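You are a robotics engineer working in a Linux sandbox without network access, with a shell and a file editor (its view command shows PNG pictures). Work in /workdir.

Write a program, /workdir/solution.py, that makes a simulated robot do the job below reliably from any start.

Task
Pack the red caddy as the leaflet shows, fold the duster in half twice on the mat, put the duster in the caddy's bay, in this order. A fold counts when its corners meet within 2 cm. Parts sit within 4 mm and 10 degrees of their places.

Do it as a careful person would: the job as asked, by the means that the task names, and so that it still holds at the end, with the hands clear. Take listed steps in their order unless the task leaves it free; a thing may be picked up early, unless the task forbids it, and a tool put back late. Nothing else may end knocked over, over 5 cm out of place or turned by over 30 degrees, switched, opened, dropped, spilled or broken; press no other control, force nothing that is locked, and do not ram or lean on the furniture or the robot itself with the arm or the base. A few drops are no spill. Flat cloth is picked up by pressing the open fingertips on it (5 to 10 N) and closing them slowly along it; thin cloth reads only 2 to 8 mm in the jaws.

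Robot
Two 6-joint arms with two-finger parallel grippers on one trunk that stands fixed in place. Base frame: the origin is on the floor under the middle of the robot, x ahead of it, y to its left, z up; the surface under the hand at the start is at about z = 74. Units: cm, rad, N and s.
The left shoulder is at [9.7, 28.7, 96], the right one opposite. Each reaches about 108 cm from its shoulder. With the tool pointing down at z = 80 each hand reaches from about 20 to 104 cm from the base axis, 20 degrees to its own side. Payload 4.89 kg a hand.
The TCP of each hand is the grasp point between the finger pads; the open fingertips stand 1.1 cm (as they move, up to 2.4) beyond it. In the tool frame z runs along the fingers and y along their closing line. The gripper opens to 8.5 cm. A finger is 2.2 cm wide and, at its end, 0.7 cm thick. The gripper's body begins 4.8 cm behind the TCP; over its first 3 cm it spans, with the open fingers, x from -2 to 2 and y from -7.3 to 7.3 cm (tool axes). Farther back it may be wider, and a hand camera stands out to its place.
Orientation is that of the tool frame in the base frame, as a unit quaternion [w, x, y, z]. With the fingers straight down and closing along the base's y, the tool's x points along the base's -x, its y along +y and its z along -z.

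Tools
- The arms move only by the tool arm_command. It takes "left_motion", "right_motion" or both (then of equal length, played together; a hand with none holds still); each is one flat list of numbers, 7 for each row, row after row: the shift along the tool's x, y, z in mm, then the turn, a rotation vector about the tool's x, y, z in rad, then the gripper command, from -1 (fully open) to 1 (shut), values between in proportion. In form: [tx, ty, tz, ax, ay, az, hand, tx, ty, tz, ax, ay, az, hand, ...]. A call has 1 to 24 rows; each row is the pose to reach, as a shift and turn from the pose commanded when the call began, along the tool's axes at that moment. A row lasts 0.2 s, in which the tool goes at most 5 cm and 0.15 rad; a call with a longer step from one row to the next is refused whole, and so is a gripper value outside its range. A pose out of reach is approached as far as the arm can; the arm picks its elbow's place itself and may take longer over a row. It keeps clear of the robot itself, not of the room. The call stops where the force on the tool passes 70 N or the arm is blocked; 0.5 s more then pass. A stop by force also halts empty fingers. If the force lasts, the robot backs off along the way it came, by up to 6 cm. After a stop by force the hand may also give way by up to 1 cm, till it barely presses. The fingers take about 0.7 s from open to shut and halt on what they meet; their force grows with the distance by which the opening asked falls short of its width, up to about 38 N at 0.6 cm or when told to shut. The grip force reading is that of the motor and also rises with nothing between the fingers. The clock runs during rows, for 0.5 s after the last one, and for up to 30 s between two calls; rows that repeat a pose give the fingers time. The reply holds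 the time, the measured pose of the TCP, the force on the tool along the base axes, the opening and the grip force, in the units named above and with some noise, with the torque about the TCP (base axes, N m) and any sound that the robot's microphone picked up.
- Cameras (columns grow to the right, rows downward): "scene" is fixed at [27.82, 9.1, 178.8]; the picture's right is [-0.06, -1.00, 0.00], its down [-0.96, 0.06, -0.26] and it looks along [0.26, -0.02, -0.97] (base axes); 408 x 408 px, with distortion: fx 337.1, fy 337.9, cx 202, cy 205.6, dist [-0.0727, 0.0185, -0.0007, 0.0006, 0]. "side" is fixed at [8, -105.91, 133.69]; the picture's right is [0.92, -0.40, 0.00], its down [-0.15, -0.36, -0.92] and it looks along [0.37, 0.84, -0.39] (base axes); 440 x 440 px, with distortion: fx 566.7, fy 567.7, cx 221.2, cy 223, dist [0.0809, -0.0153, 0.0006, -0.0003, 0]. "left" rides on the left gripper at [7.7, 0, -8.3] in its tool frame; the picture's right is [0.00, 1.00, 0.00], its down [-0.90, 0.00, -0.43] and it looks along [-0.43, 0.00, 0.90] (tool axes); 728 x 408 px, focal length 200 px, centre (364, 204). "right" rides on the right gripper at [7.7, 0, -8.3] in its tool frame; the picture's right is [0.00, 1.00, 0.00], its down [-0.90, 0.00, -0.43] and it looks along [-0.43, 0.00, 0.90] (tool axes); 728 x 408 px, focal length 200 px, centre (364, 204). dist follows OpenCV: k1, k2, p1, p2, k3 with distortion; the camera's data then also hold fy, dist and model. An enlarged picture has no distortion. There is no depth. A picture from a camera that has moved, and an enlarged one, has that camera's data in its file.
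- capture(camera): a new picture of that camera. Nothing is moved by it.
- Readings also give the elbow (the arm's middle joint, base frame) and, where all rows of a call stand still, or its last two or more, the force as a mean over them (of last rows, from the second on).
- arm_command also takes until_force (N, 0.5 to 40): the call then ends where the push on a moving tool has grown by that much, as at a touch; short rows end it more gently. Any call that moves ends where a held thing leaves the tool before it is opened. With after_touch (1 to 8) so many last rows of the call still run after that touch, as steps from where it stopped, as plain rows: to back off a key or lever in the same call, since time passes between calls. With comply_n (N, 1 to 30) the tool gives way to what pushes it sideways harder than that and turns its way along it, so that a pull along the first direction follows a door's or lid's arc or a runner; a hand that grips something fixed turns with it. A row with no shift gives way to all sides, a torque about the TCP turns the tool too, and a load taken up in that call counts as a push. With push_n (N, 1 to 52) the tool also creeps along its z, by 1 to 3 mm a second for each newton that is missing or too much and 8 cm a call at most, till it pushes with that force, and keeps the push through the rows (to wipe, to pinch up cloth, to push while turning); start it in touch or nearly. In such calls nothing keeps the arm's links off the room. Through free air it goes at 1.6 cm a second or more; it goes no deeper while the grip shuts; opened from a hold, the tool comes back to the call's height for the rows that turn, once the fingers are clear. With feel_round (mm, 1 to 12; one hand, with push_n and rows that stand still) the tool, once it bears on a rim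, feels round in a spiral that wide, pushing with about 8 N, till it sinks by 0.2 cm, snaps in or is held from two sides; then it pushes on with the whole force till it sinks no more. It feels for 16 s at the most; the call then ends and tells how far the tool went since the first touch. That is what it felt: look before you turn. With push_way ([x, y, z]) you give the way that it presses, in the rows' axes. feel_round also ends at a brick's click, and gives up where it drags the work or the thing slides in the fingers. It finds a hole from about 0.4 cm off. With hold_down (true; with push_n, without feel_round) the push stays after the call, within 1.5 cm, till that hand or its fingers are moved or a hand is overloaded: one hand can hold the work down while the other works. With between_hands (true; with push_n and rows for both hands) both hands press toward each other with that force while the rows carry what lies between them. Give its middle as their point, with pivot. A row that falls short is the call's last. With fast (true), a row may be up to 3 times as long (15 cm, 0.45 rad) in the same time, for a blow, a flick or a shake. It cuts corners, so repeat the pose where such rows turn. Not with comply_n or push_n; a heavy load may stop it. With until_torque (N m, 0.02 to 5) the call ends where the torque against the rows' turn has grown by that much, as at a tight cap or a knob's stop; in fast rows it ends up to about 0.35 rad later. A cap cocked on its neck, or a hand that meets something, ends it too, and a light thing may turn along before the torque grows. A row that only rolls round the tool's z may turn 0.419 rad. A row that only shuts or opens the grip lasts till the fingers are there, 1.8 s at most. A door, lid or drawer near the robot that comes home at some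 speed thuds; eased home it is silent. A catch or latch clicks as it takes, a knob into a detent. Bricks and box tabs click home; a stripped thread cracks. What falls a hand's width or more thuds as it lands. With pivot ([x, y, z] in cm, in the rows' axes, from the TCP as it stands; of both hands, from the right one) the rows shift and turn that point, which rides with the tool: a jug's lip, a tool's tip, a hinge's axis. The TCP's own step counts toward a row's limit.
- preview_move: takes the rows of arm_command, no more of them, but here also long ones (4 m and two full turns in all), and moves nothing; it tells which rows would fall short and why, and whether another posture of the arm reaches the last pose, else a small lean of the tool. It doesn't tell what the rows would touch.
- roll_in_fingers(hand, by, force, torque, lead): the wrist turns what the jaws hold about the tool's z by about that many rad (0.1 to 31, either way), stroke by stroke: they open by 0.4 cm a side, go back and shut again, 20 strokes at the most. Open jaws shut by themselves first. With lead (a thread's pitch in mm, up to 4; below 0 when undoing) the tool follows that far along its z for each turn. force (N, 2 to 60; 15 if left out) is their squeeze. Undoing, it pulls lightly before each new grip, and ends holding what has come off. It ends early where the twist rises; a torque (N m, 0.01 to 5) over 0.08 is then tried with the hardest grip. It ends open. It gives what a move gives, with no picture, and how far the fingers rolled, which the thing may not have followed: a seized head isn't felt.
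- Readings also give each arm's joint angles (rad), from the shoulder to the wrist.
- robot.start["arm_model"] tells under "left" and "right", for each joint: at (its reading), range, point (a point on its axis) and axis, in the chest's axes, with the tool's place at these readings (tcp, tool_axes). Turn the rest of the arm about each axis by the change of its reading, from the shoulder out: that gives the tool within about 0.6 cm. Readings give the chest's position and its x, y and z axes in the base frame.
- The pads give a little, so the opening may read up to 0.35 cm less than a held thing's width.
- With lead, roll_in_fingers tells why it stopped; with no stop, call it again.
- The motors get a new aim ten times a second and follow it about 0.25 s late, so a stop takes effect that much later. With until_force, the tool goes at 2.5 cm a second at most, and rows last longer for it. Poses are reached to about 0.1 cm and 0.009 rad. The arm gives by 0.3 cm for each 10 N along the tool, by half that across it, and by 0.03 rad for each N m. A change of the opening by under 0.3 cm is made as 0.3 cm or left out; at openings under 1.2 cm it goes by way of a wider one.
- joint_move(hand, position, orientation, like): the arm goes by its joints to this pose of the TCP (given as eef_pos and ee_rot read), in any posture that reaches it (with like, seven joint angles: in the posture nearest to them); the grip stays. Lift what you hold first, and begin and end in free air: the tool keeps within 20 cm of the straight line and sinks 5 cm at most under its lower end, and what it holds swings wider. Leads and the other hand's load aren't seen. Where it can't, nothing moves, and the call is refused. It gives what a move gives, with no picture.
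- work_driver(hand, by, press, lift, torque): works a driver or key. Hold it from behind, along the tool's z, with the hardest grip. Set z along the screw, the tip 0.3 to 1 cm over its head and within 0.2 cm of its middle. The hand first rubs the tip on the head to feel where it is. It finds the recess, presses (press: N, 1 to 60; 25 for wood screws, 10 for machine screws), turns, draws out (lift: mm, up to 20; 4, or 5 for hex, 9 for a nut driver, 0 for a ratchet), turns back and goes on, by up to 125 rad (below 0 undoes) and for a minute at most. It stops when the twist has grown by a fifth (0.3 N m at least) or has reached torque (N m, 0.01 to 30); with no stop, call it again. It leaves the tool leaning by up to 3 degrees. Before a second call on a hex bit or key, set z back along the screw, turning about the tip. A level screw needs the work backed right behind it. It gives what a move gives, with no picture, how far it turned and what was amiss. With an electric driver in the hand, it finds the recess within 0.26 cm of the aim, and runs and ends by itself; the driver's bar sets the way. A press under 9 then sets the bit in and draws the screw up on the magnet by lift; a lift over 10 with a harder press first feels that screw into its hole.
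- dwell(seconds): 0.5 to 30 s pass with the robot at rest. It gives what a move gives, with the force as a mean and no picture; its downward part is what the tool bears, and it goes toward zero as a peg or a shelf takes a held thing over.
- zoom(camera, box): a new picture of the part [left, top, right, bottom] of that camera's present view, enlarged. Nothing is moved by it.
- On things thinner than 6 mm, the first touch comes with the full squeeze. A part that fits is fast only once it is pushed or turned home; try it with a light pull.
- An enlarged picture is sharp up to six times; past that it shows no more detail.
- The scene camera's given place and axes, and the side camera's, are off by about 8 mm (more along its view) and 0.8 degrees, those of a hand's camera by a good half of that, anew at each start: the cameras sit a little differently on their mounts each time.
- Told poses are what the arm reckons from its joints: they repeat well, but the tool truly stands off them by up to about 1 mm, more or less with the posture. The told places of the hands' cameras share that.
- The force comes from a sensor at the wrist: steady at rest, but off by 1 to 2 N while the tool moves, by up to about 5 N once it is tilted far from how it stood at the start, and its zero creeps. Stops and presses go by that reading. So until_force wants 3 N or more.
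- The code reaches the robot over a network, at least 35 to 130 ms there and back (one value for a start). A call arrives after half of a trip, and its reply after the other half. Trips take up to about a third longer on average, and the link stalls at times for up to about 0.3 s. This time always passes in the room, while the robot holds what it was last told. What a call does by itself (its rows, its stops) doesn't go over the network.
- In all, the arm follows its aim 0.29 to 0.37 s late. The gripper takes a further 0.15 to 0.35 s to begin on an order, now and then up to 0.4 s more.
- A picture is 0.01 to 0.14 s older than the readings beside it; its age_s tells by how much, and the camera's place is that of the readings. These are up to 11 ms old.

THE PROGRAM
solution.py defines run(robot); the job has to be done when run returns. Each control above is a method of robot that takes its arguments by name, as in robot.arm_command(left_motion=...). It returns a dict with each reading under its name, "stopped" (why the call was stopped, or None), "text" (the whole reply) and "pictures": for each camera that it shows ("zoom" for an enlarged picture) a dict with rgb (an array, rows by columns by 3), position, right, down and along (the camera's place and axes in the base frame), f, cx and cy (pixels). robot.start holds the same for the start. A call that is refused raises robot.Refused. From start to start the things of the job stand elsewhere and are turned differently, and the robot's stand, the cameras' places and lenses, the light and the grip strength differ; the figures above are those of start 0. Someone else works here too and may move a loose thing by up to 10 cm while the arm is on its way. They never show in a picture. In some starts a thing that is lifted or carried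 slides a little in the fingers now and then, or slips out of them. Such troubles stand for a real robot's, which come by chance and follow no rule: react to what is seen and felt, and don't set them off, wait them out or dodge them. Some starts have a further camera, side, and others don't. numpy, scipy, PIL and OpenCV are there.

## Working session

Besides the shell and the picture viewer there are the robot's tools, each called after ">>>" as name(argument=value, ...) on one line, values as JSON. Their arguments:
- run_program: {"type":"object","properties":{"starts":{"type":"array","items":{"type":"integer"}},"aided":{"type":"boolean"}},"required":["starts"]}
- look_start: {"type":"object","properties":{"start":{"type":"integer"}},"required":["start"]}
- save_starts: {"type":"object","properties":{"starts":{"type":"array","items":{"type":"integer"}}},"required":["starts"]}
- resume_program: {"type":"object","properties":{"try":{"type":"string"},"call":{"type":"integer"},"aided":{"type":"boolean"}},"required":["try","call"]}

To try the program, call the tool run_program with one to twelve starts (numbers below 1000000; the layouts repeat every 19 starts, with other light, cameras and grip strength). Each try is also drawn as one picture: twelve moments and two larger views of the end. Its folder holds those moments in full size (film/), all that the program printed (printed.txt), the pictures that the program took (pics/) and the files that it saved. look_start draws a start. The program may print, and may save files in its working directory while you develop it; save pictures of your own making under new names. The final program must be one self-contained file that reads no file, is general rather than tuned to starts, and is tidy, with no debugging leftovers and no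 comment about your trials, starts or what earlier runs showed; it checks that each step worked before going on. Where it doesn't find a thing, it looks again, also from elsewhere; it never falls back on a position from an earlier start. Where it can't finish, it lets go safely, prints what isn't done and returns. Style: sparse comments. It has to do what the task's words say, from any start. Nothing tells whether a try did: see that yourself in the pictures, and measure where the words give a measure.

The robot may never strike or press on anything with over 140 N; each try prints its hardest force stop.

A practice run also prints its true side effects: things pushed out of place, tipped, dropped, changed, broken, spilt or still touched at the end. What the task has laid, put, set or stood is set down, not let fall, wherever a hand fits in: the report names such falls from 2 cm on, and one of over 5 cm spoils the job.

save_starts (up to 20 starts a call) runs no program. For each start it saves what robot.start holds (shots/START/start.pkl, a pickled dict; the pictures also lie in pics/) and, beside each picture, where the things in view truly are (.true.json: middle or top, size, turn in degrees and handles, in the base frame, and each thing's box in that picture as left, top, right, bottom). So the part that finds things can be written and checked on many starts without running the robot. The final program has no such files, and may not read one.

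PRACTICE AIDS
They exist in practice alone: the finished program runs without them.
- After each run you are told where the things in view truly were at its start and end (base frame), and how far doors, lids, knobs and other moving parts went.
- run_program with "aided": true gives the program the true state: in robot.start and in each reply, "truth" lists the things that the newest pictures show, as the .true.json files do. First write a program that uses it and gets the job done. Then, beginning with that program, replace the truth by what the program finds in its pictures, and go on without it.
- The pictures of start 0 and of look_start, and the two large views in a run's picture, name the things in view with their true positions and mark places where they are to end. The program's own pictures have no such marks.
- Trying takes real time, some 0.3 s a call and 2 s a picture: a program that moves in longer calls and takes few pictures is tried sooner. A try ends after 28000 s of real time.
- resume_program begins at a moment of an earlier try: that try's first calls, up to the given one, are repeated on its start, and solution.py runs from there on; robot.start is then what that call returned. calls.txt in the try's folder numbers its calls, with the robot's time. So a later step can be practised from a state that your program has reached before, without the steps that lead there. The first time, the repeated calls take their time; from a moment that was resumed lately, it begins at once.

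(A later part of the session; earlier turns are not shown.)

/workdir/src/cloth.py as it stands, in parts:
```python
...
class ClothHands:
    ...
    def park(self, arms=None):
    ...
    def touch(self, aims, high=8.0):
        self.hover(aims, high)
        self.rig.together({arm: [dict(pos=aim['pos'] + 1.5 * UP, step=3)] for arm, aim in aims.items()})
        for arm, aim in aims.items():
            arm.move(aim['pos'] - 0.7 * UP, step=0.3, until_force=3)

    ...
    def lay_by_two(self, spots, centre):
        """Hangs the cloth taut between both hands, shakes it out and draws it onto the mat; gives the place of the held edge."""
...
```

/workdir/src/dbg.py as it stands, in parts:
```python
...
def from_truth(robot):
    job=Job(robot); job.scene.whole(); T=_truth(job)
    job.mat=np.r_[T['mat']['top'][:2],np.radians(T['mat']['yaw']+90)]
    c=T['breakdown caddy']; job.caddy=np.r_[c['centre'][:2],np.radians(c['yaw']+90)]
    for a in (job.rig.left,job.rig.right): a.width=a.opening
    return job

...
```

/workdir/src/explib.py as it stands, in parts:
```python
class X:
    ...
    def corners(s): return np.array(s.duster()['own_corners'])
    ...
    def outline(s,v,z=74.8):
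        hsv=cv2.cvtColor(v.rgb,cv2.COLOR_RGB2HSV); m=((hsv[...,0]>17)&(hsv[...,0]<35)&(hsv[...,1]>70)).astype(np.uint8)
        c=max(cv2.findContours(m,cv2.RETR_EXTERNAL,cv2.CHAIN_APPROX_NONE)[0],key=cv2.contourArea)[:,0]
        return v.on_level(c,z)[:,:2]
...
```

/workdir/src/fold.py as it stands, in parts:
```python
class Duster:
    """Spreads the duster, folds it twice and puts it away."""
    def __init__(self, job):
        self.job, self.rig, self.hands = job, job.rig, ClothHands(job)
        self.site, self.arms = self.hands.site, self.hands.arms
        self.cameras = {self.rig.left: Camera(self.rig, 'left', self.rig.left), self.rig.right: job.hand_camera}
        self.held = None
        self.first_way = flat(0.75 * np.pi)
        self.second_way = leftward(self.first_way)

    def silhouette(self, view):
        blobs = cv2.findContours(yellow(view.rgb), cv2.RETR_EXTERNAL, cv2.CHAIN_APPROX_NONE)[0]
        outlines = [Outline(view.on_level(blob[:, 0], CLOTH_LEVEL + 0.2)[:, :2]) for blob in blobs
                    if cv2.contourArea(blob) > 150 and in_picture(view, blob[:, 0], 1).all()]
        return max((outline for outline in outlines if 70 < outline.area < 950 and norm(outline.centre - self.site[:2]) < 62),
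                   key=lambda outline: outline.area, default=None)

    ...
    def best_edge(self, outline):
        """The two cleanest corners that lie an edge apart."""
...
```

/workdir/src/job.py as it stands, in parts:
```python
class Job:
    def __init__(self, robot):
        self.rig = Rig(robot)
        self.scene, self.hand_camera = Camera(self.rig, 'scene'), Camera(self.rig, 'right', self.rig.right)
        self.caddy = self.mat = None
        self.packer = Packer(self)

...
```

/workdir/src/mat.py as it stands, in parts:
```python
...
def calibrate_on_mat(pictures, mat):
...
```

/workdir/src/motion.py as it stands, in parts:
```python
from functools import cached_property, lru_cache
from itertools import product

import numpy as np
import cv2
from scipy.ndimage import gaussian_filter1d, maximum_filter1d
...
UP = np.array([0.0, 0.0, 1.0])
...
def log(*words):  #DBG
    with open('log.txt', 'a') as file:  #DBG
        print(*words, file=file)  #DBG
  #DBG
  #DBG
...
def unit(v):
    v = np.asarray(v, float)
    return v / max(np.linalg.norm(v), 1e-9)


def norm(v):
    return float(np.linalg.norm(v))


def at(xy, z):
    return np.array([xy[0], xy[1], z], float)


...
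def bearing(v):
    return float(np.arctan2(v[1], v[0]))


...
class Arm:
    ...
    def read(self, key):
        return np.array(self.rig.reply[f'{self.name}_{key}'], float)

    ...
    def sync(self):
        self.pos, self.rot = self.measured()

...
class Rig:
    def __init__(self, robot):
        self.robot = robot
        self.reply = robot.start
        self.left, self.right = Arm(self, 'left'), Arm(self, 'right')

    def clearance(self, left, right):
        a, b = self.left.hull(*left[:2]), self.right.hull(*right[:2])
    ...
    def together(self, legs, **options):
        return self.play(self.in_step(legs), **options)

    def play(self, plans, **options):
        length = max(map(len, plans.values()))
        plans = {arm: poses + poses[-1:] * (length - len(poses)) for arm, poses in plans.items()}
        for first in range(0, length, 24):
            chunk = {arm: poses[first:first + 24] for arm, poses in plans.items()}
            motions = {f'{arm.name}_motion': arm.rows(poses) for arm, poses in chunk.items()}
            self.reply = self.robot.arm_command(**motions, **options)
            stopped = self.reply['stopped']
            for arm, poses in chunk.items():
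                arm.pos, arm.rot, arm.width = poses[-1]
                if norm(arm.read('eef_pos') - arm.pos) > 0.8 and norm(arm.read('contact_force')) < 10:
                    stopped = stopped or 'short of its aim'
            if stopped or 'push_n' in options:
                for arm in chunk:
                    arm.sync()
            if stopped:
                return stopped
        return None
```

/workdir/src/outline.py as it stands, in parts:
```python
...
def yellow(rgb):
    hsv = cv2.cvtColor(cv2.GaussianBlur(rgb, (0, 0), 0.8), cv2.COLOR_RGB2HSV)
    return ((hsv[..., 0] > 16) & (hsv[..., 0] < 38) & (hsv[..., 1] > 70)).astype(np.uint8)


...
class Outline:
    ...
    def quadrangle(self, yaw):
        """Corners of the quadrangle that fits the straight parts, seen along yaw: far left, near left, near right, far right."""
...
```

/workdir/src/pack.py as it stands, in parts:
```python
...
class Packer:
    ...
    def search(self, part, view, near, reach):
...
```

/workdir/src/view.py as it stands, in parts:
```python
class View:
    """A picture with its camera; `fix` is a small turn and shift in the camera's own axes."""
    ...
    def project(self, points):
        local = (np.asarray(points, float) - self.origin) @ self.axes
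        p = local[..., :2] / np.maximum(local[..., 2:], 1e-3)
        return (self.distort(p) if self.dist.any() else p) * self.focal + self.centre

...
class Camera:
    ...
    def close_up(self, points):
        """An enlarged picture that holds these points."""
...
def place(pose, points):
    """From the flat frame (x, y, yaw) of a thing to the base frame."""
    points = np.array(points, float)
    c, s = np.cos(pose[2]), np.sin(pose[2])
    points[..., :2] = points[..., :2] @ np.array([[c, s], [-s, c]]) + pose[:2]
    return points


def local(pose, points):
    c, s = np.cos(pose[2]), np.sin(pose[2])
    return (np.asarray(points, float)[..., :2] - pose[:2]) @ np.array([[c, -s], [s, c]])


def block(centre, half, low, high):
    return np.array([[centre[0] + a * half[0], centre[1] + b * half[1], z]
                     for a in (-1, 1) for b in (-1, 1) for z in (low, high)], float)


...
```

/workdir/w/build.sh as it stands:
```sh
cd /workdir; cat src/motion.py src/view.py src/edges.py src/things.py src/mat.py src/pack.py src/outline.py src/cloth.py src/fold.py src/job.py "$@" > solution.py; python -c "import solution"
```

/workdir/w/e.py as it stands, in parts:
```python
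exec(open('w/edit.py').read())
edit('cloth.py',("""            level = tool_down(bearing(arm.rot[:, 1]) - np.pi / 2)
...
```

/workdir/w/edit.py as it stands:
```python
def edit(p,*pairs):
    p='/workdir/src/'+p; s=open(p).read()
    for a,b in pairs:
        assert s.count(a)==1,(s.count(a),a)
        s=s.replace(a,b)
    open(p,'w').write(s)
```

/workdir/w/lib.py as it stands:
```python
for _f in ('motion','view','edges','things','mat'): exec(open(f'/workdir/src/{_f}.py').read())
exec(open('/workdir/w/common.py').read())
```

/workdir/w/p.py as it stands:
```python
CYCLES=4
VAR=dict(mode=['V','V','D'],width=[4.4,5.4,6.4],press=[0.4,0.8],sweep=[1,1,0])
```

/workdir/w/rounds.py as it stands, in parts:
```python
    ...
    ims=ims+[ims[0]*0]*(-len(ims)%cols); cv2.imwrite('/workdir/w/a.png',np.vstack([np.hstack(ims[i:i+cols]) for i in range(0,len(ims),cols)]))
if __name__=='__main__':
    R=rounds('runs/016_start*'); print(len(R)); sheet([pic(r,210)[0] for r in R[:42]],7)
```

```bash
cd /workdir; cat w/common.py; cat > w/ds.py <<'E'
import pickle,glob,cv2,numpy as np
exec(open('/workdir/w/lib.py').read())
exec(open('/workdir/src/outline.py').read())
def load(pattern,tags):
    out=[]
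    for f in sorted(glob.glob(f'/workdir/runs/{pattern}/rec.pkl')):
        for i,r in enumerate(pickle.load(open(f,'rb'))):
            if r['tag'] in tags:
                p=dict(r['pic']); p['rgb']=cv2.imdecode(p.pop('png'),1)
                v=View(p); v.origin=r['origin']; v.axes=r['axes']; r['view']=v; r['id']=f.split('/')[-2]+f':{i}'; out.append(r)
    return out
def sheet(ims,n,out='/workdir/w/a.png'):
    rows=[np.hstack(ims[i:i+n]) for i in range(0,len(ims),n)]; W=max(r.shape[1] for r in rows)
    cv2.imwrite(out,np.vstack([np.pad(r,((0,0),(0,W-r.shape[1]),(0,0))) for r in rows])[...,::-1])
E
cat > w/t31.py <<'E'
exec(open('/workdir/w/ds.py').read())
D=load('081_*',('f1a','f1b')); print(len(D))
ims=[]
for r in D[::7][:16]:
    v=r['view']; im=v.rgb.copy()
    for i,n in r['names'].items():
        if n[1]==r['tag'][-1]:
            p=v.project(r['c'][i]).round().astype(int); cv2.circle(im,tuple(map(int,p)),4,(255,0,0) if n[0]=='T' else (0,0,255),1)
    ims.append(cv2.resize(im[:,110:620],(382,306),interpolation=cv2.INTER_AREA))
sheet(ims,4)
E
python w/t31.py
```

```text
import json,cv2,numpy as np,os,glob,pickle,sys
def load(path):
    d=json.load(open(path[:-4]+'.json')); d['rgb']=cv2.imread(path)[:,:,::-1].copy(); return d
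LOG=[]
def log(*a): LOG.append(a)
132
```

View /workdir/w/a.png

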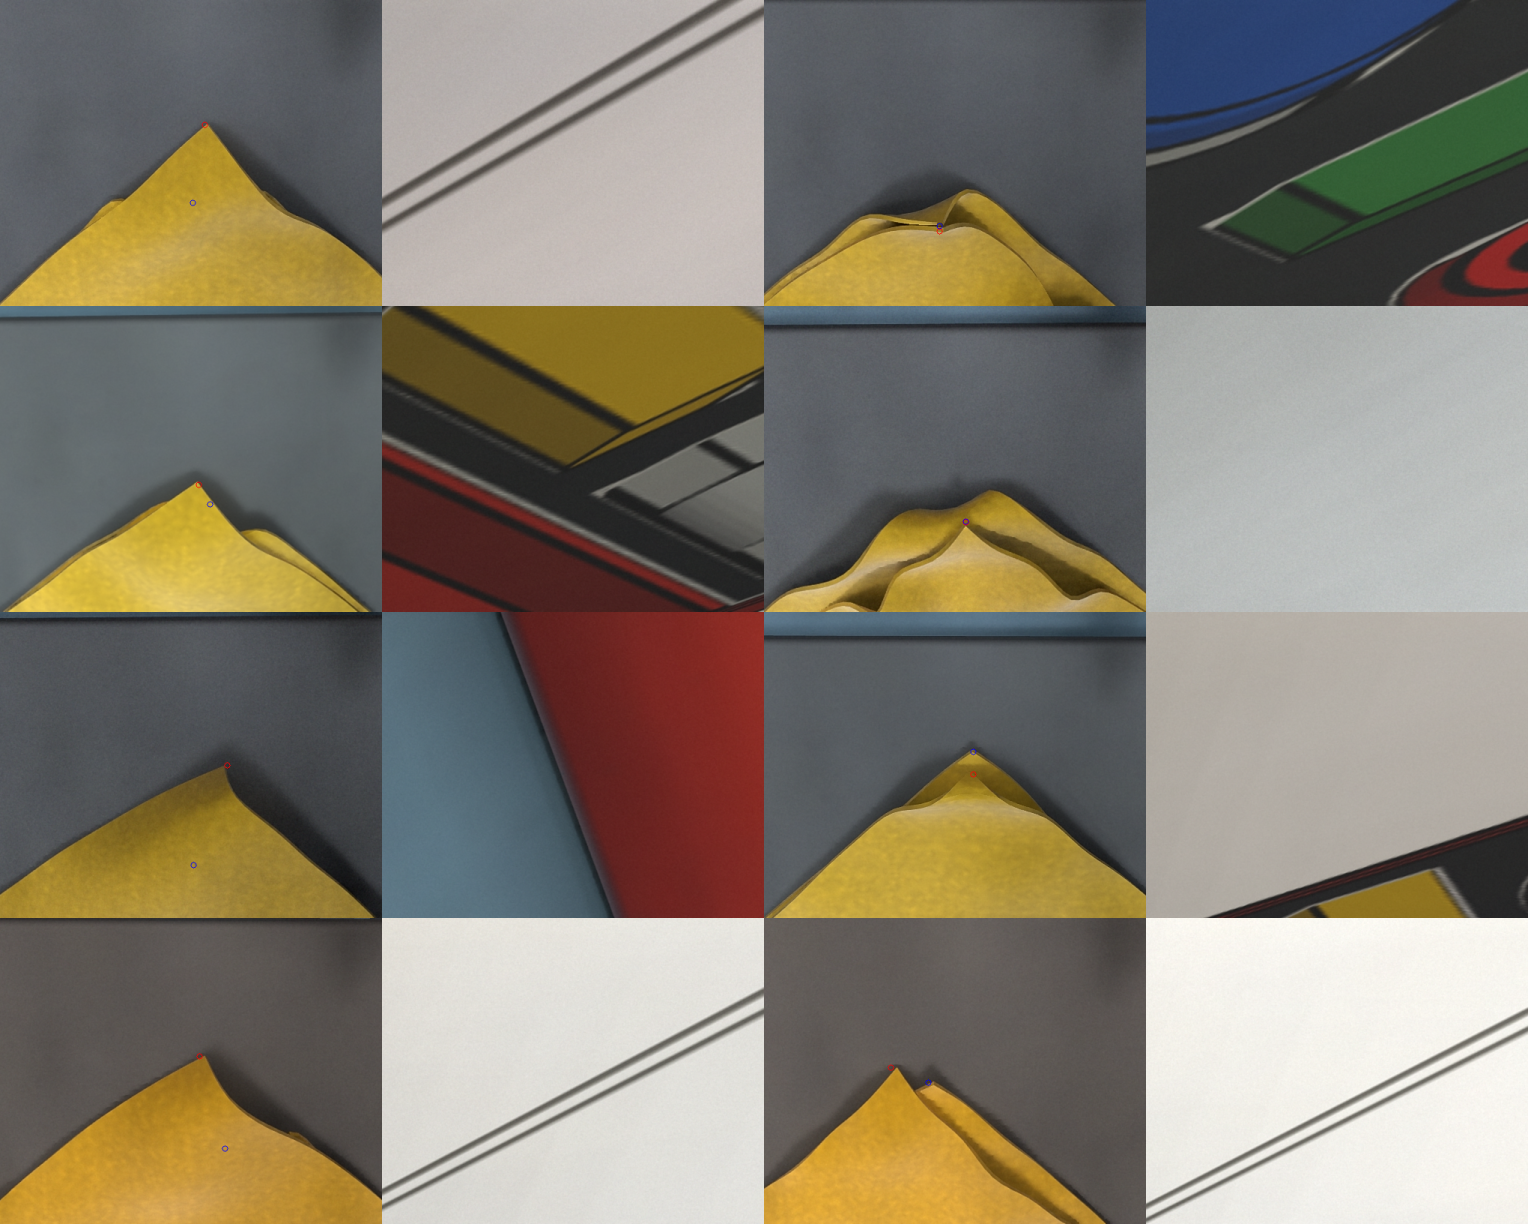

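```bash
cd /workdir; cat > w/t32.py <<'E'
import re,glob,numpy as np
for f in sorted(glob.glob('runs/081_*/log.txt')):
    L=open(f).read().split('\n'); mid=None; area=None
    for l in L:
        if l.startswith('round'): area=l.split()[3]
        if l.startswith('middles'): mid=l[8:].replace('np.float64','')
        if l.startswith('FOLD1'):
            c={m[0]:np.array(list(map(float,m[1:]))) for m in re.findall(r'(\w\w)\((-?[\d.]+),(-?[\d.]+),(-?[\d.]+)\)',l)}
            if len(c)==4: print(f[9:16],area,mid,l.split()[1],'a',(c['Ta']-c['Ba']).round(1),'b',(c['Tb']-c['Bb']).round(1),'len T %.1f B %.1f'%(c['Tb'][0]-c['Ta'][0],c['Bb'][0]-c['Ba'][0]))
E
python w/t32.py; cat shots/0/pics/*scene*.true.json | python -c "
import json,sys
d=json.load(sys.stdin)
for t in (d if isinstance(d,list) else d.get('things',d)):
    if 'dust' in str(t.get('name')): print(t)"
```

```text
start19 752 [(12.6, 13.4), (13.7, 12.5)] held -1.0 389 a [-1.6  1.2 -0.6] b [-0.7  1.9  1. ] len T 25.4 B 24.5
start19 745 [(13.3, 12.4), (13.9, 12.7)] held -1.0 407 a [0.3 0.8 0. ] b [-0.2  2.7  0.7] len T 25.9 B 26.4
start19 751 [(14.0, 11.7), (13.5, 12.5)] held -1.0 386 a [-1.8  1.6 -0.7] b [-2.   1.6  0.3] len T 26.2 B 26.4
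start19 716 [(12.9, 13.5), (12.9, 12.2)] held 1.0 383 a [-2.5  1.7  0. ] b [-0.8 -2.   1.6] len T 26.7 B 25.0
start20 724 [(11.0, 13.3), (11.6, 13.5)] held 1.0 435 a [ 2.1 -3.  -0.8] b [ 2.  -4.5 -1.7] len T 26.5 B 26.6
start20 748 [(13.6, 13.2), (13.6, 12.4)] held -1.0 386 a [-0.9  0.7  0.1] b [-0.8  1.3 -1. ] len T 26.7 B 26.6
start20 743 [(12.2, 13.7), (12.0, 13.5)] held 1.0 354 a [ 0.8 -0.5 -0.3] b [-0.4 -0.1  1. ] len T 25.6 B 26.8
start21 733 [(13.5, 11.5), (13.7, 12.2)] held -1.0 365 a [ 0.5  0.9 -0.5] b [1.6 3.3 1.2] len T 26.3 B 25.2
start21 713 [(12.3, 14.3), (11.4, 13.4)] held 1.0 388 a [-2.6 -1.6  1. ] b [-1.7 -1.8  1.1] len T 26.1 B 25.2
start21 704 [(9.4, 13.5), (11.7, 13.8)] held 1.0 383 a [ 3.2 -0.9  0.1] b [ 1.4 -2.9  0.1] len T 25.4 B 27.2
start21 726 [(13.6, 11.5), (13.7, 11.0)] held -1.0 375 a [-2.5  1.2 -0.8] b [-0.4 -0.8  0.2] len T 26.9 B 24.8
start23 728 [(14.1, 9.8), (13.8, 13.0)] held -1.0 397 a [1.4 1.4 0. ] b [2.  1.1 0.5] len T 26.4 B 25.8
start24 736 [(13.5, 13.5), (13.9, 11.7)] held -1.0 385 a [ 1.3 -0.7 -0.2] b [ 2.1  0.3 -0.4] len T 24.9 B 24.1
start24 703 [(12.8, 9.9), (13.5, 13.3)] held -1.0 414 a [-4.   1.9 -0.9] b [-3.4  5.9  0.1] len T 26.5 B 25.9
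start24 714 [(13.5, 10.6), (13.6, 12.7)] held -1.0 385 a [-1.7  0.8  1.1] b [-0.7 -0.4  0.1] len T 26.6 B 25.6
start25 719 [(13.3, 11.4), (13.4, 11.9)] held -1.0 388 a [ 1.5 -0.9  1.1] b [1.  1.  2.1] len T 25.4 B 25.9
start25 755 [(13.6, 12.2), (14.0, 11.8)] held -1.0 387 a [-1.3  2.2 -0.6] b [-1.3  1.2  0. ] len T 26.1 B 26.1
start25 722 [(11.2, 13.5), (12.5, 13.6)] held 1.0 358 a [-0.8  0.2 -0.2] b [-2.4 -1.1  0.9] len T 25.3 B 26.9
start25 764 [(12.7, 13.4), (13.0, 13.5)] held 1.0 364 a [ 2.2 -0.1  0.3] b [1.2 0.5 0.1] len T 25.6 B 26.6
start28 754 [(13.8, 12.8), (13.4, 12.3)] held -1.0 378 a [-2.1  1.9  0.7] b [-0.7  0.3  0.3] len T 26.5 B 25.1
start35 748 [(13.7, 12.7), (13.2, 13.4)] held -1.0 382 a [-0.3  0.2  0.2] b [-0.1  0.3 -0.1] len T 27.3 B 27.1
start35 672 [(13.5, 9.9), (13.4, 12.0)] held -1.0 367 a [ 1.5  0.8 -0.3] b [ 1.6 -0.5 -0.5] len T 26.7 B 26.6
start35 747 [(11.0, 13.6), (11.8, 13.9)] held 1.0 406 a [ 3.1 -2.8  0.5] b [ 0.9 -2.9  1.8] len T 24.9 B 27.1
start35 681 [(13.2, 10.9), (12.9, 6.4)] held -1.0 386 a [-0.4 -0.7  2.9] b [-1.6  0.7  1.1] len T 25.5 B 26.7
{'name': 'duster', 'centre': [71.2, 39.6, 75.9], 'corners': [[63.1, 39.2, 74.6], [74.7, 31.2, 74.1], [80.1, 46.2, 76.3], [75.4, 49.8, 74.1]], 'top_z': 79.0, 'own_corners': [[62.3, 42.9, 74.5], [66.5, 39.5, 74.1], [67.9, 34.3, 75.4], [75.4, 49.8, 74.1]], 'lies_open': 0.27, 'box': [71, 148, 124, 200]}
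```

```bash
cd /workdir; ls runs/081_start20 runs/081_start20/pics | head -30; ls runs/081_start20/pics | wc -l; head -c 1500 runs/081_start20/calls.txt; grep -n -E "round|FOLD1" runs/081_start20/log.txt | cut -c1-150 | head -50
```

```text
runs/081_start20:
calls.txt
film
film.png
log.txt
pics
printed.txt
rec.pkl
solution.py

runs/081_start20/pics:
000_left.json
000_left.png
000_right.json
000_right.png
000_scene.json
000_scene.png
000_side.json
000_side.png
002_right.json
002_right.png
005_right.json
005_right.png
007_zoom.json
007_zoom.png
010_zoom.json
010_zoom.png
013_zoom.json
013_zoom.png
015_zoom.json
396
1 3.3 s arm_command
2 3.3 s capture
3 5.0 s arm_command
4 5.1 s capture
5 7.2 s arm_command
6 7.3 s zoom
7 10.4 s arm_command
8 10.4 s zoom
9 15.7 s arm_command
10 15.8 s zoom
11 18.9 s arm_command
12 19.0 s zoom
13 22.2 s arm_command
14 22.3 s capture
15 24.3 s arm_command
16 24.4 s zoom
17 29.8 s arm_command
18 29.9 s zoom
19 31.1 s arm_command
20 34.7 s arm_command
21 34.8 s zoom
22 36.9 s arm_command
23 38.9 s arm_command
24 39.0 s zoom
25 44.5 s arm_command
26 45.8 s arm_command
27 45.9 s zoom
28 46.0 s zoom
29 47.3 s arm_command
30 50.0 s arm_command
31 51.6 s arm_command
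32 53.0 s arm_command
33 53.1 s zoom
34 57.5 s arm_command
35 57.5 s zoom
36 59.6 s arm_command
37 59.7 s zoom
38 61.7 s arm_command
39 61.7 s zoom
40 62.9 s arm_command
41 66.5 s arm_command
42 66.5 s zoom
43 68.8 s arm_command
44 70.0 s arm_command
45 70.1 s zoom
46 74.4 s arm_command
47 75.1 s arm_command
48 77.0 s arm_command
49 78.4 s arm_command
50 79.9 s arm_command
51 80.0 s zoom
52 80.4 s capture
53 84.2 s arm_command
54 84.3 s zoom
55 88.9 s arm_command
56 89.0 s zoom
57 96.8 s arm_command
58 96.9 s zoom
59 97.3 s capture
60 104.7 s arm_command
61 105.8 s arm_command
62 105.8 s zoom
63 110.6 s arm_command
64 110.7 s zoom
65 118.7 s arm_command
66 121.8 s arm_command
67 124.0 s arm_command
68 124.0 s zoom
69 124.4 s capture
70 131.8 s arm_command
71 132.8 s arm_command
72 132.9 s zoom
73 137.6 s arm_command
74 137.7 s zoom
75 145.7 s arm_command
76 148.9 s arm_command
77 148.9 s zoom
78 150.5 296:round 1 area 179 t 416.7 [[65.6, 32.8, 75.6], [69.7, 25.7, 74.1], [67.7, 20.9, 74.8], [77.0, 33.3, 74.1]] 0.25 [5.2, 8.3, 10.5, 11.5, 12.1, 15.5]
299:round 2 area 309 t 441.3 [[57.6, 5.1, 74.6], [52.1, -9.7, 74.8], [40.9, -22.1, 75.2], [55.1, -2.3, 74.9]] 0.41 [7.8, 8.0, 15.8, 16.7, 24.4, 31.9]
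305:round 3 area 354 t 498.2 [[45.1, 8.1, 76.2], [64.7, -8.2, 74.6], [45.0, -25.1, 76.2], [46.0, 0.4, 75.4]] 0.46 [7.8, 20.6, 25.5, 25.5, 26.0, 33.2]
312:round 4 area 660 t 572.2 [[41.6, 7.4, 74.6], [68.0, 5.5, 74.6], [68.7, -20.5, 75.8], [43.3, -17.9, 74.6]] 0.86 [25.4, 25.6, 26.0, 26.5, 34.0, 38.9
317:round 5 area 756 t 611.0 [[41.0, 6.0, 74.8], [67.2, 5.4, 74.6], [65.1, -19.8, 74.6], [42.0, -20.2, 74.6]] 0.97 [23.1, 25.3, 26.2, 26.2, 35.3, 35.9
324:round 6 area 724 t 661.0 [[69.8, 5.1, 74.6], [68.3, -20.5, 74.6], [43.2, -20.2, 74.6], [45.6, 6.2, 74.6]] 0.94 [24.2, 25.1, 25.6, 26.5, 35.0, 36.7
332:FOLD1 435 t694 Ba(-14.3,7.2,1.2) Bb(12.3,7.5,1.8) Ta(-12.2,4.2,0.4) Tb(14.3,3.0,0.1) [3.8, 5.2]
343:round 1 area 381 t 747.9 [[68.9, -8.1, 74.6], [48.8, -23.2, 74.6], [49.7, -23.8, 75.1], [68.4, -5.0, 76.1]] 0.5 [1.2, 3.5, 24.8, 25.1, 26.5, 26.8]
346:round 2 area 319 t 778.1 [[48.1, -11.3, 75.3], [59.7, 0.5, 75.6], [50.2, 4.9, 75.1], [48.6, -14.5, 76.0]] 0.41 [3.3, 10.5, 16.3, 16.5, 18.7, 19.5]
349:round 3 area 467 t 805.0 [[56.0, -4.7, 74.6], [46.3, -22.6, 76.4], [56.1, -1.4, 75.7], [62.1, 9.4, 74.6]] 0.61 [3.5, 12.4, 15.4, 20.4, 23.4, 35.7]
355:round 4 area 423 t 847.4 [[48.9, -6.9, 74.7], [63.6, -24.8, 75.3], [44.3, -7.8, 74.6], [64.6, 8.9, 74.6]] 0.55 [4.7, 22.3, 23.2, 25.7, 26.3, 33.7]
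361:round 5 area 748 t 904.8 [[67.1, -20.9, 74.6], [41.2, -19.9, 76.0], [40.3, 5.9, 74.8], [67.1, 5.4, 74.6]] 0.98 [25.8, 26.0, 26.3, 26.8, 36.2, 37.9
369:FOLD1 386 t937 Ba(-13.0,5.2,0.1) Bb(13.6,5.7,1.1) Ta(-13.9,5.9,0.2) Tb(12.8,7.0,0.1) [1.1, 1.8]
385:round 1 area 210 t 1038.9 [[71.6, -0.6, 76.0], [69.6, -1.5, 76.6], [69.3, -2.3, 74.7], [70.8, -0.5, 74.6]] 0.28 [1.6, 2.1, 2.3, 2.3, 2.5, 3.1]
389:round 2 area 309 t 1078.7 [[57.0, 2.1, 75.6], [51.8, -17.2, 76.8], [54.3, -16.7, 74.6], [52.1, 4.3, 76.4]] 0.4 [3.4, 5.4, 19.0, 20.0, 21.2, 21.5]
393:round 3 area 289 t 1118.6 [[48.5, -11.4, 75.2], [59.0, -2.3, 74.6], [59.8, -2.1, 76.2], [45.0, -14.5, 75.2]] 0.38 [1.8, 4.7, 13.9, 14.7, 18.6, 19.
396:round 4 area 266 t 1144.4 [[64.8, -8.0, 74.6], [46.5, -20.8, 75.5], [44.1, -25.0, 76.1], [58.7, -9.4, 74.6]] 0.35 [4.9, 6.3, 16.7, 21.4, 22.4, 26.
399:round 5 area 376 t 1171.2 [[57.8, -22.8, 75.0], [55.3, -1.1, 75.6], [57.1, 1.6, 74.7], [50.3, -13.4, 76.3]] 0.48 [3.4, 12.1, 13.3, 16.5, 21.9, 24.
402:round 6 area 303 t 1197.6 [[59.8, -0.8, 74.6], [50.0, -14.3, 76.4], [53.1, -16.9, 74.9], [55.0, -4.0, 75.0]] 0.39 [4.3, 5.8, 11.5, 13.0, 16.8, 17.
405:round 7 area 338 t 1225.6 [[44.8, -22.8, 76.3], [60.5, -3.5, 75.7], [62.3, 9.6, 75.0], [48.9, 1.9, 75.1]] 0.45 [12.8, 13.2, 15.5, 24.9, 25.1, 36.8
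412:round 8 area 365 t 1282.8 [[64.5, -25.7, 76.5], [61.0, -2.1, 74.7], [63.7, 10.6, 74.6], [46.9, -7.2, 75.1]] 0.49 [13.0, 15.0, 23.9, 24.5, 25.6, 36
419:round 9 area 667 t 1358.0 [[67.3, -22.4, 75.6], [60.9, 2.3, 74.6], [42.1, 4.7, 75.0], [41.3, -21.2, 74.6]] 0.86 [19.0, 25.5, 25.9, 26.0, 30.6, 37.
425:round 10 area 748 t 1396.9 [[68.9, -21.6, 75.9], [69.4, 4.5, 74.6], [44.4, 7.3, 75.5], [43.2, -18.9, 74.9]] 0.96 [25.2, 25.9, 26.1, 26.2, 35.1, 37
432:round 11 area 755 t 1443.2 [[66.1, -22.6, 75.7], [66.3, 4.5, 74.6], [40.5, 4.8, 74.6], [40.8, -20.0, 74.6]] 0.98 [24.8, 25.5, 25.8, 27.1, 35.4, 37
438:round 12 area 748 t 1480.9 [[69.0, -21.5, 76.1], [68.9, 4.9, 74.6], [43.7, 6.8, 74.6], [43.5, -18.8, 74.6]] 0.96 [25.3, 25.6, 25.7, 26.4, 34.7, 38
443:round 13 area 280 t 1507.0 [[56.1, 9.8, 75.4], [53.0, -0.8, 76.0], [42.7, -22.1, 75.7], [50.4, -4.0, 75.0]] 0.37 [4.2, 11.1, 14.9, 19.7, 23.7, 34.
448:round 14 area 354 t 1544.3 [[44.3, 10.6, 75.5], [53.4, -2.9, 74.8], [45.1, -25.4, 74.9], [61.6, -7.6, 74.7]] 0.47 [9.5, 16.3, 24.0, 24.3, 25.1, 36
454:round 15 area 676 t 1600.2 [[67.5, 4.7, 75.8], [45.2, 2.0, 74.6], [44.1, -22.8, 74.6], [68.2, -19.7, 74.6]] 0.87 [22.5, 24.3, 24.4, 24.8, 31.6, 36
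460:round 16 area 744 t 1642.0 [[67.0, 6.8, 76.0], [41.4, 3.8, 74.6], [41.9, -21.3, 74.6], [67.1, -19.1, 74.6]] 0.96 [25.1, 25.3, 25.8, 25.9, 34.4, 37
468:round 17 area 737 t 1697.8 [[68.9, 3.8, 75.8], [43.4, 3.6, 74.6], [42.9, -22.6, 74.6], [68.4, -20.6, 74.6]] 0.95 [24.4, 25.5, 25.6, 26.2, 34.8, 37
474:round 18 area 740 t 1737.5 [[66.2, 6.8, 76.0], [41.2, 3.9, 74.6], [41.9, -21.6, 74.6], [66.4, -18.4, 74.6]] 0.95 [24.7, 25.2, 25.2, 25.5, 33.7, 37
481:round 19 area 745 t 1777.2 [[69.1, 4.6, 76.1], [45.0, 2.9, 74.6], [43.4, -23.0, 74.6], [68.3, -20.6, 74.6]] 0.96 [24.2, 25.0, 25.3, 25.9, 33.1, 37
488:round 20 area 683 t 1832.9 [[62.4, 8.4, 76.0], [44.5, 4.2, 74.7], [42.2, -22.4, 74.6], [66.8, -17.3, 74.6]] 0.89 [18.4, 25.1, 26.1, 26.7, 31.0, 36
496:round 21 area 743 t 1885.0 [[69.3, 4.3, 75.3], [43.4, 5.0, 74.6], [42.8, -22.3, 74.6], [68.2, -20.9, 74.6]] 0.96 [25.2, 25.4, 25.9, 27.3, 35.9, 37
504:FOLD1 354 t1917 Ba(-13.2,5.8,1.0) Bb(13.6,5.7,1.2) Ta(-12.4,5.3,0.7) Tb(13.2,5.6,2.2) [1.0, 1.1]
519:round 1 area 162 t 2020.3 [[53.0, -34.7, 75.7], [52.2, -35.1, 74.5], [52.4, -35.9, 76.0], [51.3, -35.5, 75.8]] 0.23 [1.2, 1.4, 1.5, 1.6, 1.7, 1.9]
523:round 2 area 289 t 2055.2 [[44.8, 3.6, 76.2], [56.4, -5.0, 75.8], [67.2, -20.9, 76.9], [54.6, -6.1, 74.7]] 0.39 [2.4, 13.9, 14.4, 19.3, 19.6, 33.2
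530:round 3 area 257 t 2107.6 [[45.4, -22.4, 77.3], [49.9, 0.9, 76.3], [62.7, 9.2, 75.2], [55.0, -0.4, 76.0]] 0.35 [5.3, 12.3, 15.3, 23.8, 24.0, 36.1]
535:round 4 area 324 t 2144.9 [[46.4, -26.9, 75.9], [63.3, -8.7, 74.6], [43.8, 9.0, 76.5], [46.2, -3.3, 75.0]] 0.43 [12.6, 17.9, 23.6, 24.9, 26.4, 36.
541:round 5 area 683 t 2198.9 [[44.1, -20.5, 75.0], [68.6, -20.1, 74.6], [67.9, 5.1, 76.1], [43.8, 4.0, 74.6]] 0.88 [24.2, 24.5, 24.5, 25.3, 34.6, 35.
547:round 6 area 677 t 2241.5 [[44.3, 7.4, 75.7], [47.8, -16.4, 75.0], [70.5, -19.9, 75.2], [68.5, 4.8, 75.0]] 0.89 [23.0, 24.1, 24.3, 24.8, 29.6, 37.
553:round 7 area 726 t 2290.4 [[40.5, 4.7, 76.6], [43.3, -18.3, 74.9], [64.5, -24.0, 75.1], [65.6, 1.7, 74.6]] 0.94 [22.0, 23.2, 25.4, 25.7, 30.0, 37.
559:round 8 area 721 t 2331.8 [[45.1, 7.8, 76.1], [46.9, -15.3, 75.5], [69.7, -21.0, 74.7], [69.7, 4.0, 74.6]] 0.93 [23.2, 23.5, 24.9, 25.0, 29.9, 37.
566:round 9 area 723 t 2372.1 [[42.0, 4.1, 76.7], [41.8, -18.2, 74.7], [65.0, -23.6, 74.6], [65.4, 2.1, 74.6]] 0.93 [22.4, 23.6, 23.8, 25.7, 31.1, 36.
573:round 10 area 707 t 2421.3 [[44.4, 8.2, 75.7], [43.0, -16.1, 74.6], [68.5, -20.9, 74.7], [68.9, 3.7, 74.6]] 0.91 [24.4, 24.6, 24.9, 25.9, 32.6, 37
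580:round 11 area 753 t 2466.0 [[41.1, 4.1, 76.3], [41.6, -20.1, 74.6], [66.9, -22.8, 74.7], [65.9, 3.5, 74.6]] 0.96 [24.3, 24.9, 25.4, 26.3, 33.9, 37
588:round 12 area 711 t 2514.4 [[44.8, 8.0, 75.8], [44.7, -16.2, 74.6], [68.9, -20.7, 74.8], [69.6, 4.4, 74.6]] 0.92 [24.2, 24.6, 25.1, 25.1, 32.3, 37
593:round 13 area 324 t 2543.9 [[43.8, -23.0, 76.3], [53.0, -2.9, 76.2], [58.6, 10.0, 75.1], [62.9, -7.3, 75.6]] 0.43 [10.9, 14.1, 17.8, 22.1, 24.7, 3
600:round 14 area 243 t 2589.6 [[57.6, 12.0, 74.7], [51.6, 1.2, 75.4], [42.6, -20.8, 76.7], [55.9, 0.6, 77.8]] 0.33 [5.0, 11.9, 12.4, 23.8, 25.2, 36.1
607:round 15 area 273 t 2649.6 [[45.4, 9.6, 75.7], [59.3, -4.9, 75.8], [45.0, -23.6, 75.7], [62.8, -7.1, 76.0]] 0.38 [4.1, 20.1, 23.5, 24.1, 24.3, 33.
```

```bash
cd /workdir; cat > w/flats.py <<'E'
import re,glob,json,sys,cv2,numpy as np
exec(open('/workdir/w/ds.py').read())
def rounds(d):
    calls={}
    for l in open(d+'/calls.txt'):
        w=l.split()
        if w[3] in('zoom','capture'): calls[int(w[0])]=float(w[1])
    pics=sorted(glob.glob(d+'/pics/*_zoom.png'),key=lambda p:int(p.split('/')[-1].split('_')[0]))
    return calls,pics
if __name__=='__main__':
    ims=[]
    for d in sorted(glob.glob('runs/081_*')):
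        calls,pics=rounds(d)
        zs=[(k,t) for k,t in calls.items()]
        L=open(d+'/log.txt').read().split('\n'); last=None
        zoomt=[float(l.split()[1]) for l in open(d+'/calls.txt') if l.split()[3]=='zoom']
        assert len(zoomt)==len(pics),(len(zoomt),len(pics))
        for l in L:
            if l.startswith('round'): last=l
            if l.startswith('middles'):
                t=float(last.split()[5]); c=np.array(eval(re.search(r'\[\[.*?\]\]',last)[0]))
                p=pics[int(np.abs(np.array(zoomt)-t).argmin())]
                pic=json.load(open(p[:-4]+'.json')); pic['rgb']=cv2.imread(p)[...,::-1].copy(); v=View(pic); im=pic['rgb']
                px=v.project(c); y=yellow(im); ys,xs=np.nonzero(y); off=np.array([xs.mean(),ys.mean()])-v.project(c.mean(0))
                im=im[40:370,40:370].copy(); cv2.putText(im,d[-2:]+' '+l[8:].replace('np.float64','').replace('(','').replace(')','').replace(' ','')[:22],(2,12),0,0.45,(255,255,255),1)
                ims.append(im)
    sheet(ims[:20],5)
E
python w/flats.py
```

```text
(no output)
```

View /workdir/w/a.png

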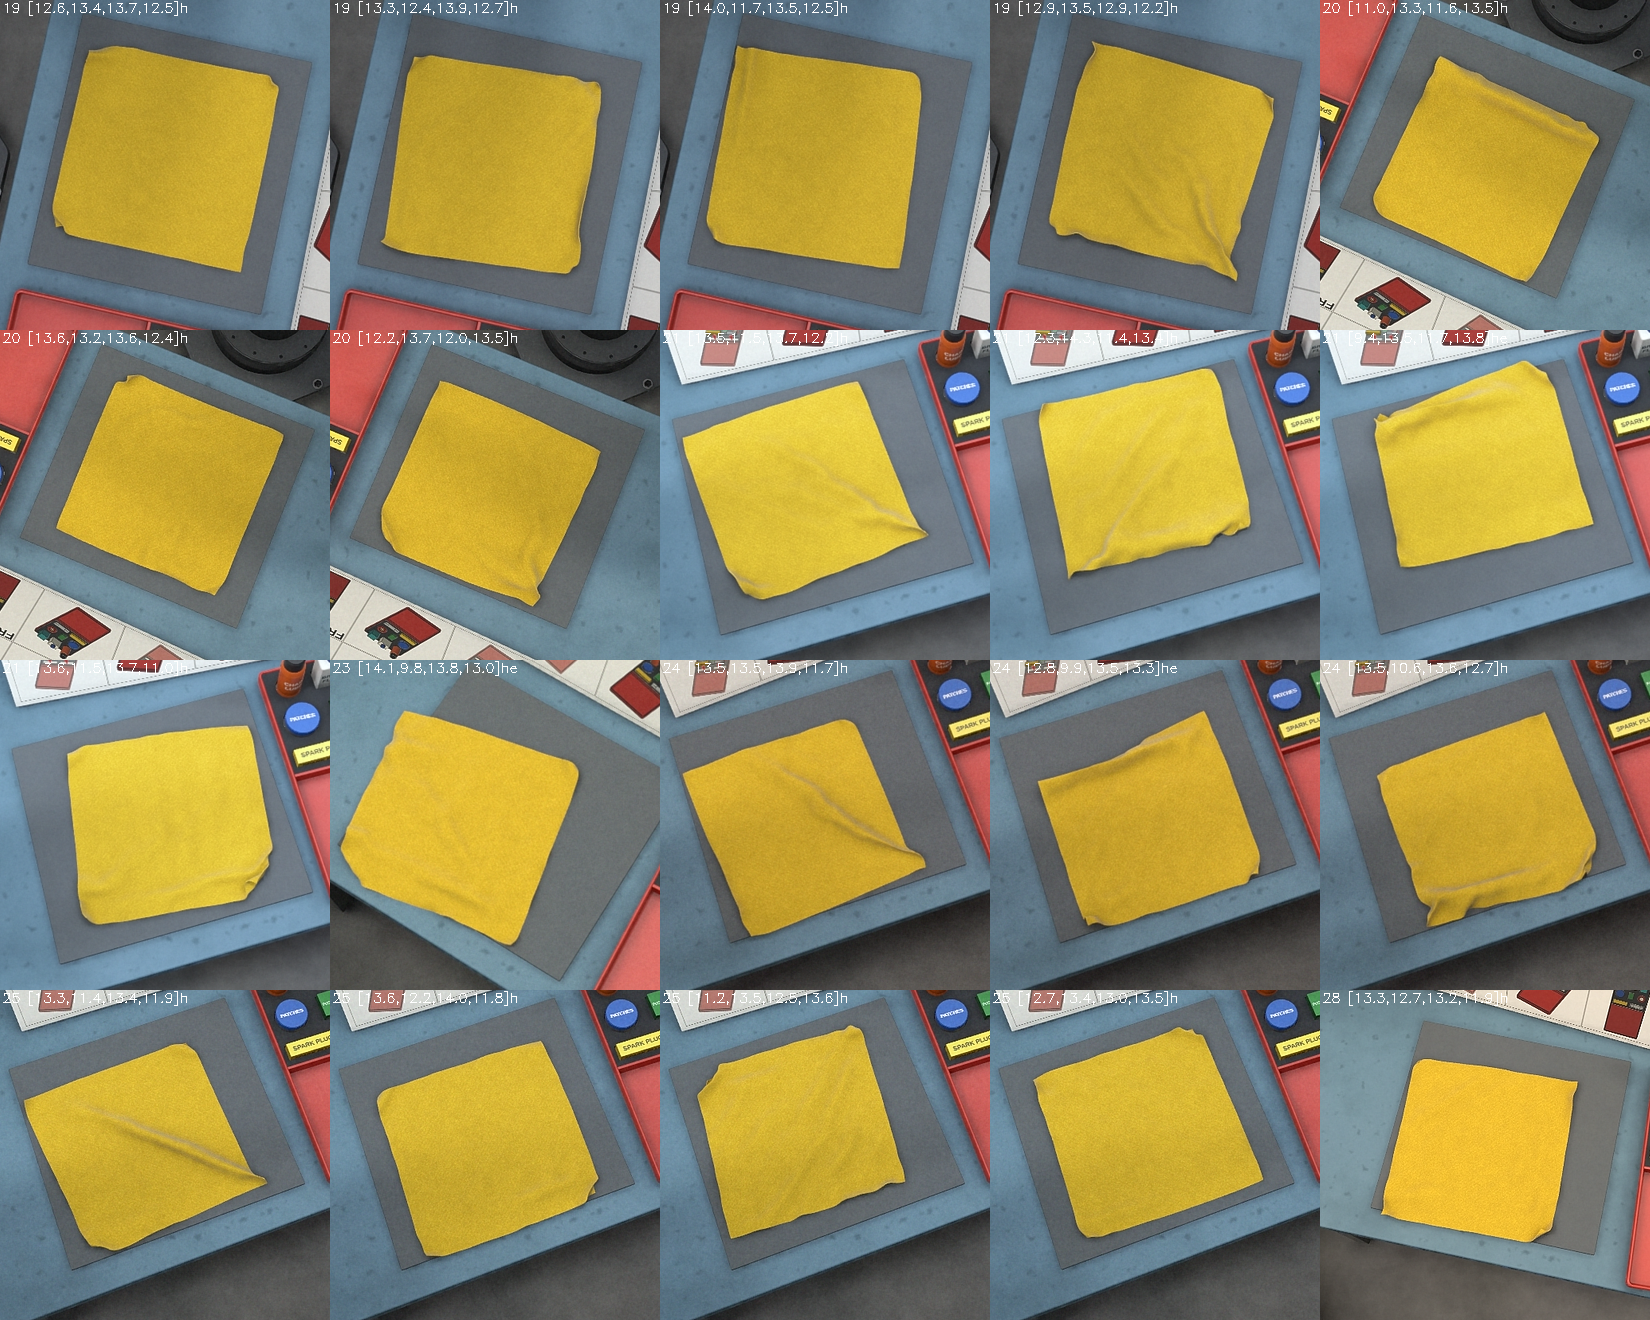

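```bash
cd /workdir; cat > w/ed.py <<'E'
exec(open('w/edit.py').read())
edit('motion.py',("import numpy as np\n","import numpy as np\n"),
("""        length = max(map(len, plans.values()))
        plans = {arm: poses + poses[-1:] * (length - len(poses)) for arm, poses in plans.items()}
        for first in range(0, length, 24):
            chunk = {arm: poses[first:first + 24] for arm, poses in plans.items()}
            motions = {f'{arm.name}_motion': arm.rows(poses) for arm, poses in chunk.items()}
            self.reply = self.robot.arm_command(**motions, **options)
            stopped = self.reply['stopped']
""","""        length, first = max(map(len, plans.values())), 0
        plans = {arm: poses + poses[-1:] * (length - len(poses)) for arm, poses in plans.items()}
        while first < length:
            chunk = {arm: poses[first:first + 24] for arm, poses in plans.items()}
            motions = {f'{arm.name}_motion': arm.rows(poses) for arm, poses in chunk.items()}
            self.reply = self.robot.arm_command(**motions, **options)
            stopped = self.reply['stopped']
            if stopped and 'until_force' not in options and self.soft_work:  #DBG
                log('   STOP', stopped[:90])  #DBG
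            let_go = self.soft_work and re.search(r'row (\\d+).*held thing left', stopped or '')
            if let_go:
                first = min(first + int(let_go[1]), length - 1)
                for arm in chunk:
                    arm.sync()
                continue
            first += 24
"""),
("from functools","import re\nfrom functools"),
("        self.left, self.right = Arm(self, 'left'), Arm(self, 'right')\n","        self.left, self.right = Arm(self, 'left'), Arm(self, 'right')\n        self.soft_work = False\n"))
edit('job.py',("        self.caddy = self.mat = None\n","        self.left_camera = Camera(self.rig, 'left', self.rig.left)\n        self.caddy = self.mat = None\n"))
edit('fold.py',("Camera(self.rig, 'left', self.rig.left)","job.left_camera"),("        self.held = None\n        self.first","        self.rig.soft_work, self.held = True, None\n        self.first"))
E
python w/ed.py
cat > src/e26.py <<'E'

def state(job,tag):
    c=job.corners(); s=[norm(c[i,:2]-c[(i+1)%4,:2]) for i in range(4)]
    log(tag,f"t{job.rig.reply['clock']:.0f}",'sides',np.round(s,1),'diag %.1f %.1f'%(norm(c[0,:2]-c[2,:2]),norm(c[1,:2]-c[3,:2])),'z',(c[:,2]-74.6).round(1))
def stroke(d,q,pair,o,press=0.1,inset=6,over=2.0,width=0.0,lean=0.3):
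    hands=d.hands; pair=sorted(pair,key=lambda k:-local(d.site,q[k])[1]); aims={}; runs={}
    for arm,k in zip(d.arms,pair):
        out=unit(q[k]-q[(k+2)%4]); start=q[k]-inset*out; end=q[k]+over*out
        aim=hands.aim(arm,end,bearing(out),width,out,lean=lean)
        if aim is None: return log('no aim')
        aims[arm]={**aim,'pos':aim['pos']+at(start-end,0)}; runs[arm]=end-start
    hands.touch(aims,5)
    pressed={a:a.pos-press*UP for a in aims}
    d.rig.together({a:[dict(pos=p),dict(pos=p+at(runs[a],0),step=0.9),dict(pos=p+at(runs[a],4),step=2)] for a,p in pressed.items()})
def run(robot):
    job=from_truth(robot); d=Duster(job); hands=d.hands; hands.park()
    job.scene.fix=calibrate_on_mat([job.scene.close_up(place(job.mat,block((0,0),(22,24),74,76))).picture],job.mat)
    def look(tag):
        hands.park(); v=job.scene.close_up(block(d.site,(20,20),74,74)); job.keep('flat',v); o=d.silhouette(v); state(job,f'{tag} {o.area:.0f}'); return o
    o=d.look(); state(job,'start')
    for P in PS:
        log(P)
        d.held=hands.lay_by_two(d.best_edge(o),o.centre); o=look('laid')
        q=o.quadrangle(d.site[2]); long=int(norm(q[1]-q[3])>norm(q[0]-q[2]))
        stroke(d,q,(long,long+2),o,**P); o=look('stiff'); q=o.quadrangle(d.site[2])
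        stroke(d,q,(1-long,3-long),o,**P); o=look('soft')
E
echo "PS=[dict(),dict(press=0.0,lean=0.0),dict(press=0.25)]" > w/p.py; sh w/build.sh src/dbg.py src/e26.py w/p.py
```

```text
(no output)
```

>>> resume_program(try="016_start7", call=61, aided=true)

```text
start 7: the program ran to its end; ended at 470 s after 117 calls; force stops 0; side effects: none; picture: runs/082_start7/film.png
truly, at the start (base frame, cm): breakdown caddy middle [61.5, -28.5, 75.3], turned -90.0 degrees; chain lube can middle [71.0, -8.5, 79.4], turned -90.0 degrees; brake fluid bottle middle [71.0, 13.5, 78.4], turned -90.0 degrees; bulb carton middle [71.0, 2.5, 77.3], turned -90.0 degrees; patch tin middle [60.5, 2.5, 75.7], turned -90.0 degrees; fuse carton middle [50.5, -8.5, 75.6], turned -90.0 degrees; tape roll middle [60.5, 13.5, 75.4], turned -90.0 degrees; spark plug carton middle [60.5, -8.5, 75.6], turned -90.0 degrees; box spanner middle [50.5, 7.5, 75.5], turned -90.0 degrees; duster middle [77.4, 34.6, 76.0], its own corners [[70.3, 40.4, 75.8], [75.2, 34.4, 74.3], [72.9, 29.0, 74.1], [83.1, 41.6, 74.1]], 24% lying open; mat top [60.5, 2.5, 74.5], turned -90.0 degrees; caddy's bay top [52.9, -28.5, 74.3], turned -90.0 degrees; rubber mat middle [60.5, 2.5, 74.2], turned -90.0 degrees
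truly, at the end (base frame, cm): breakdown caddy middle [61.5, -28.5, 75.3], turned -90.0 degrees; chain lube can middle [76.0, -22.3, 80.3], turned -90.0 degrees; brake fluid bottle middle [76.1, -28.5, 79.3], turned -90.0 degrees; bulb carton middle [76.2, -34.7, 78.2], turned -90.0 degrees; patch tin middle [70.0, -22.3, 76.6], turned -91.0 degrees; fuse carton middle [70.0, -28.7, 76.5], turned -90.0 degrees; tape roll middle [70.1, -34.8, 76.3], turned -90.0 degrees; spark plug carton middle [64.4, -23.9, 76.5], turned -90.0 degrees; box spanner middle [64.5, -33.4, 76.9], turned -90.0 degrees; duster middle [61.9, -3.7, 74.9], its own corners [[46.5, -16.6, 74.6], [53.3, 9.9, 74.6], [76.3, 8.5, 75.5], [73.2, -13.7, 74.6]], 79% lying open; mat top [60.5, 2.5, 74.5], turned -90.0 degrees; caddy's bay top [52.9, -28.5, 74.3], turned -90.0 degrees
```

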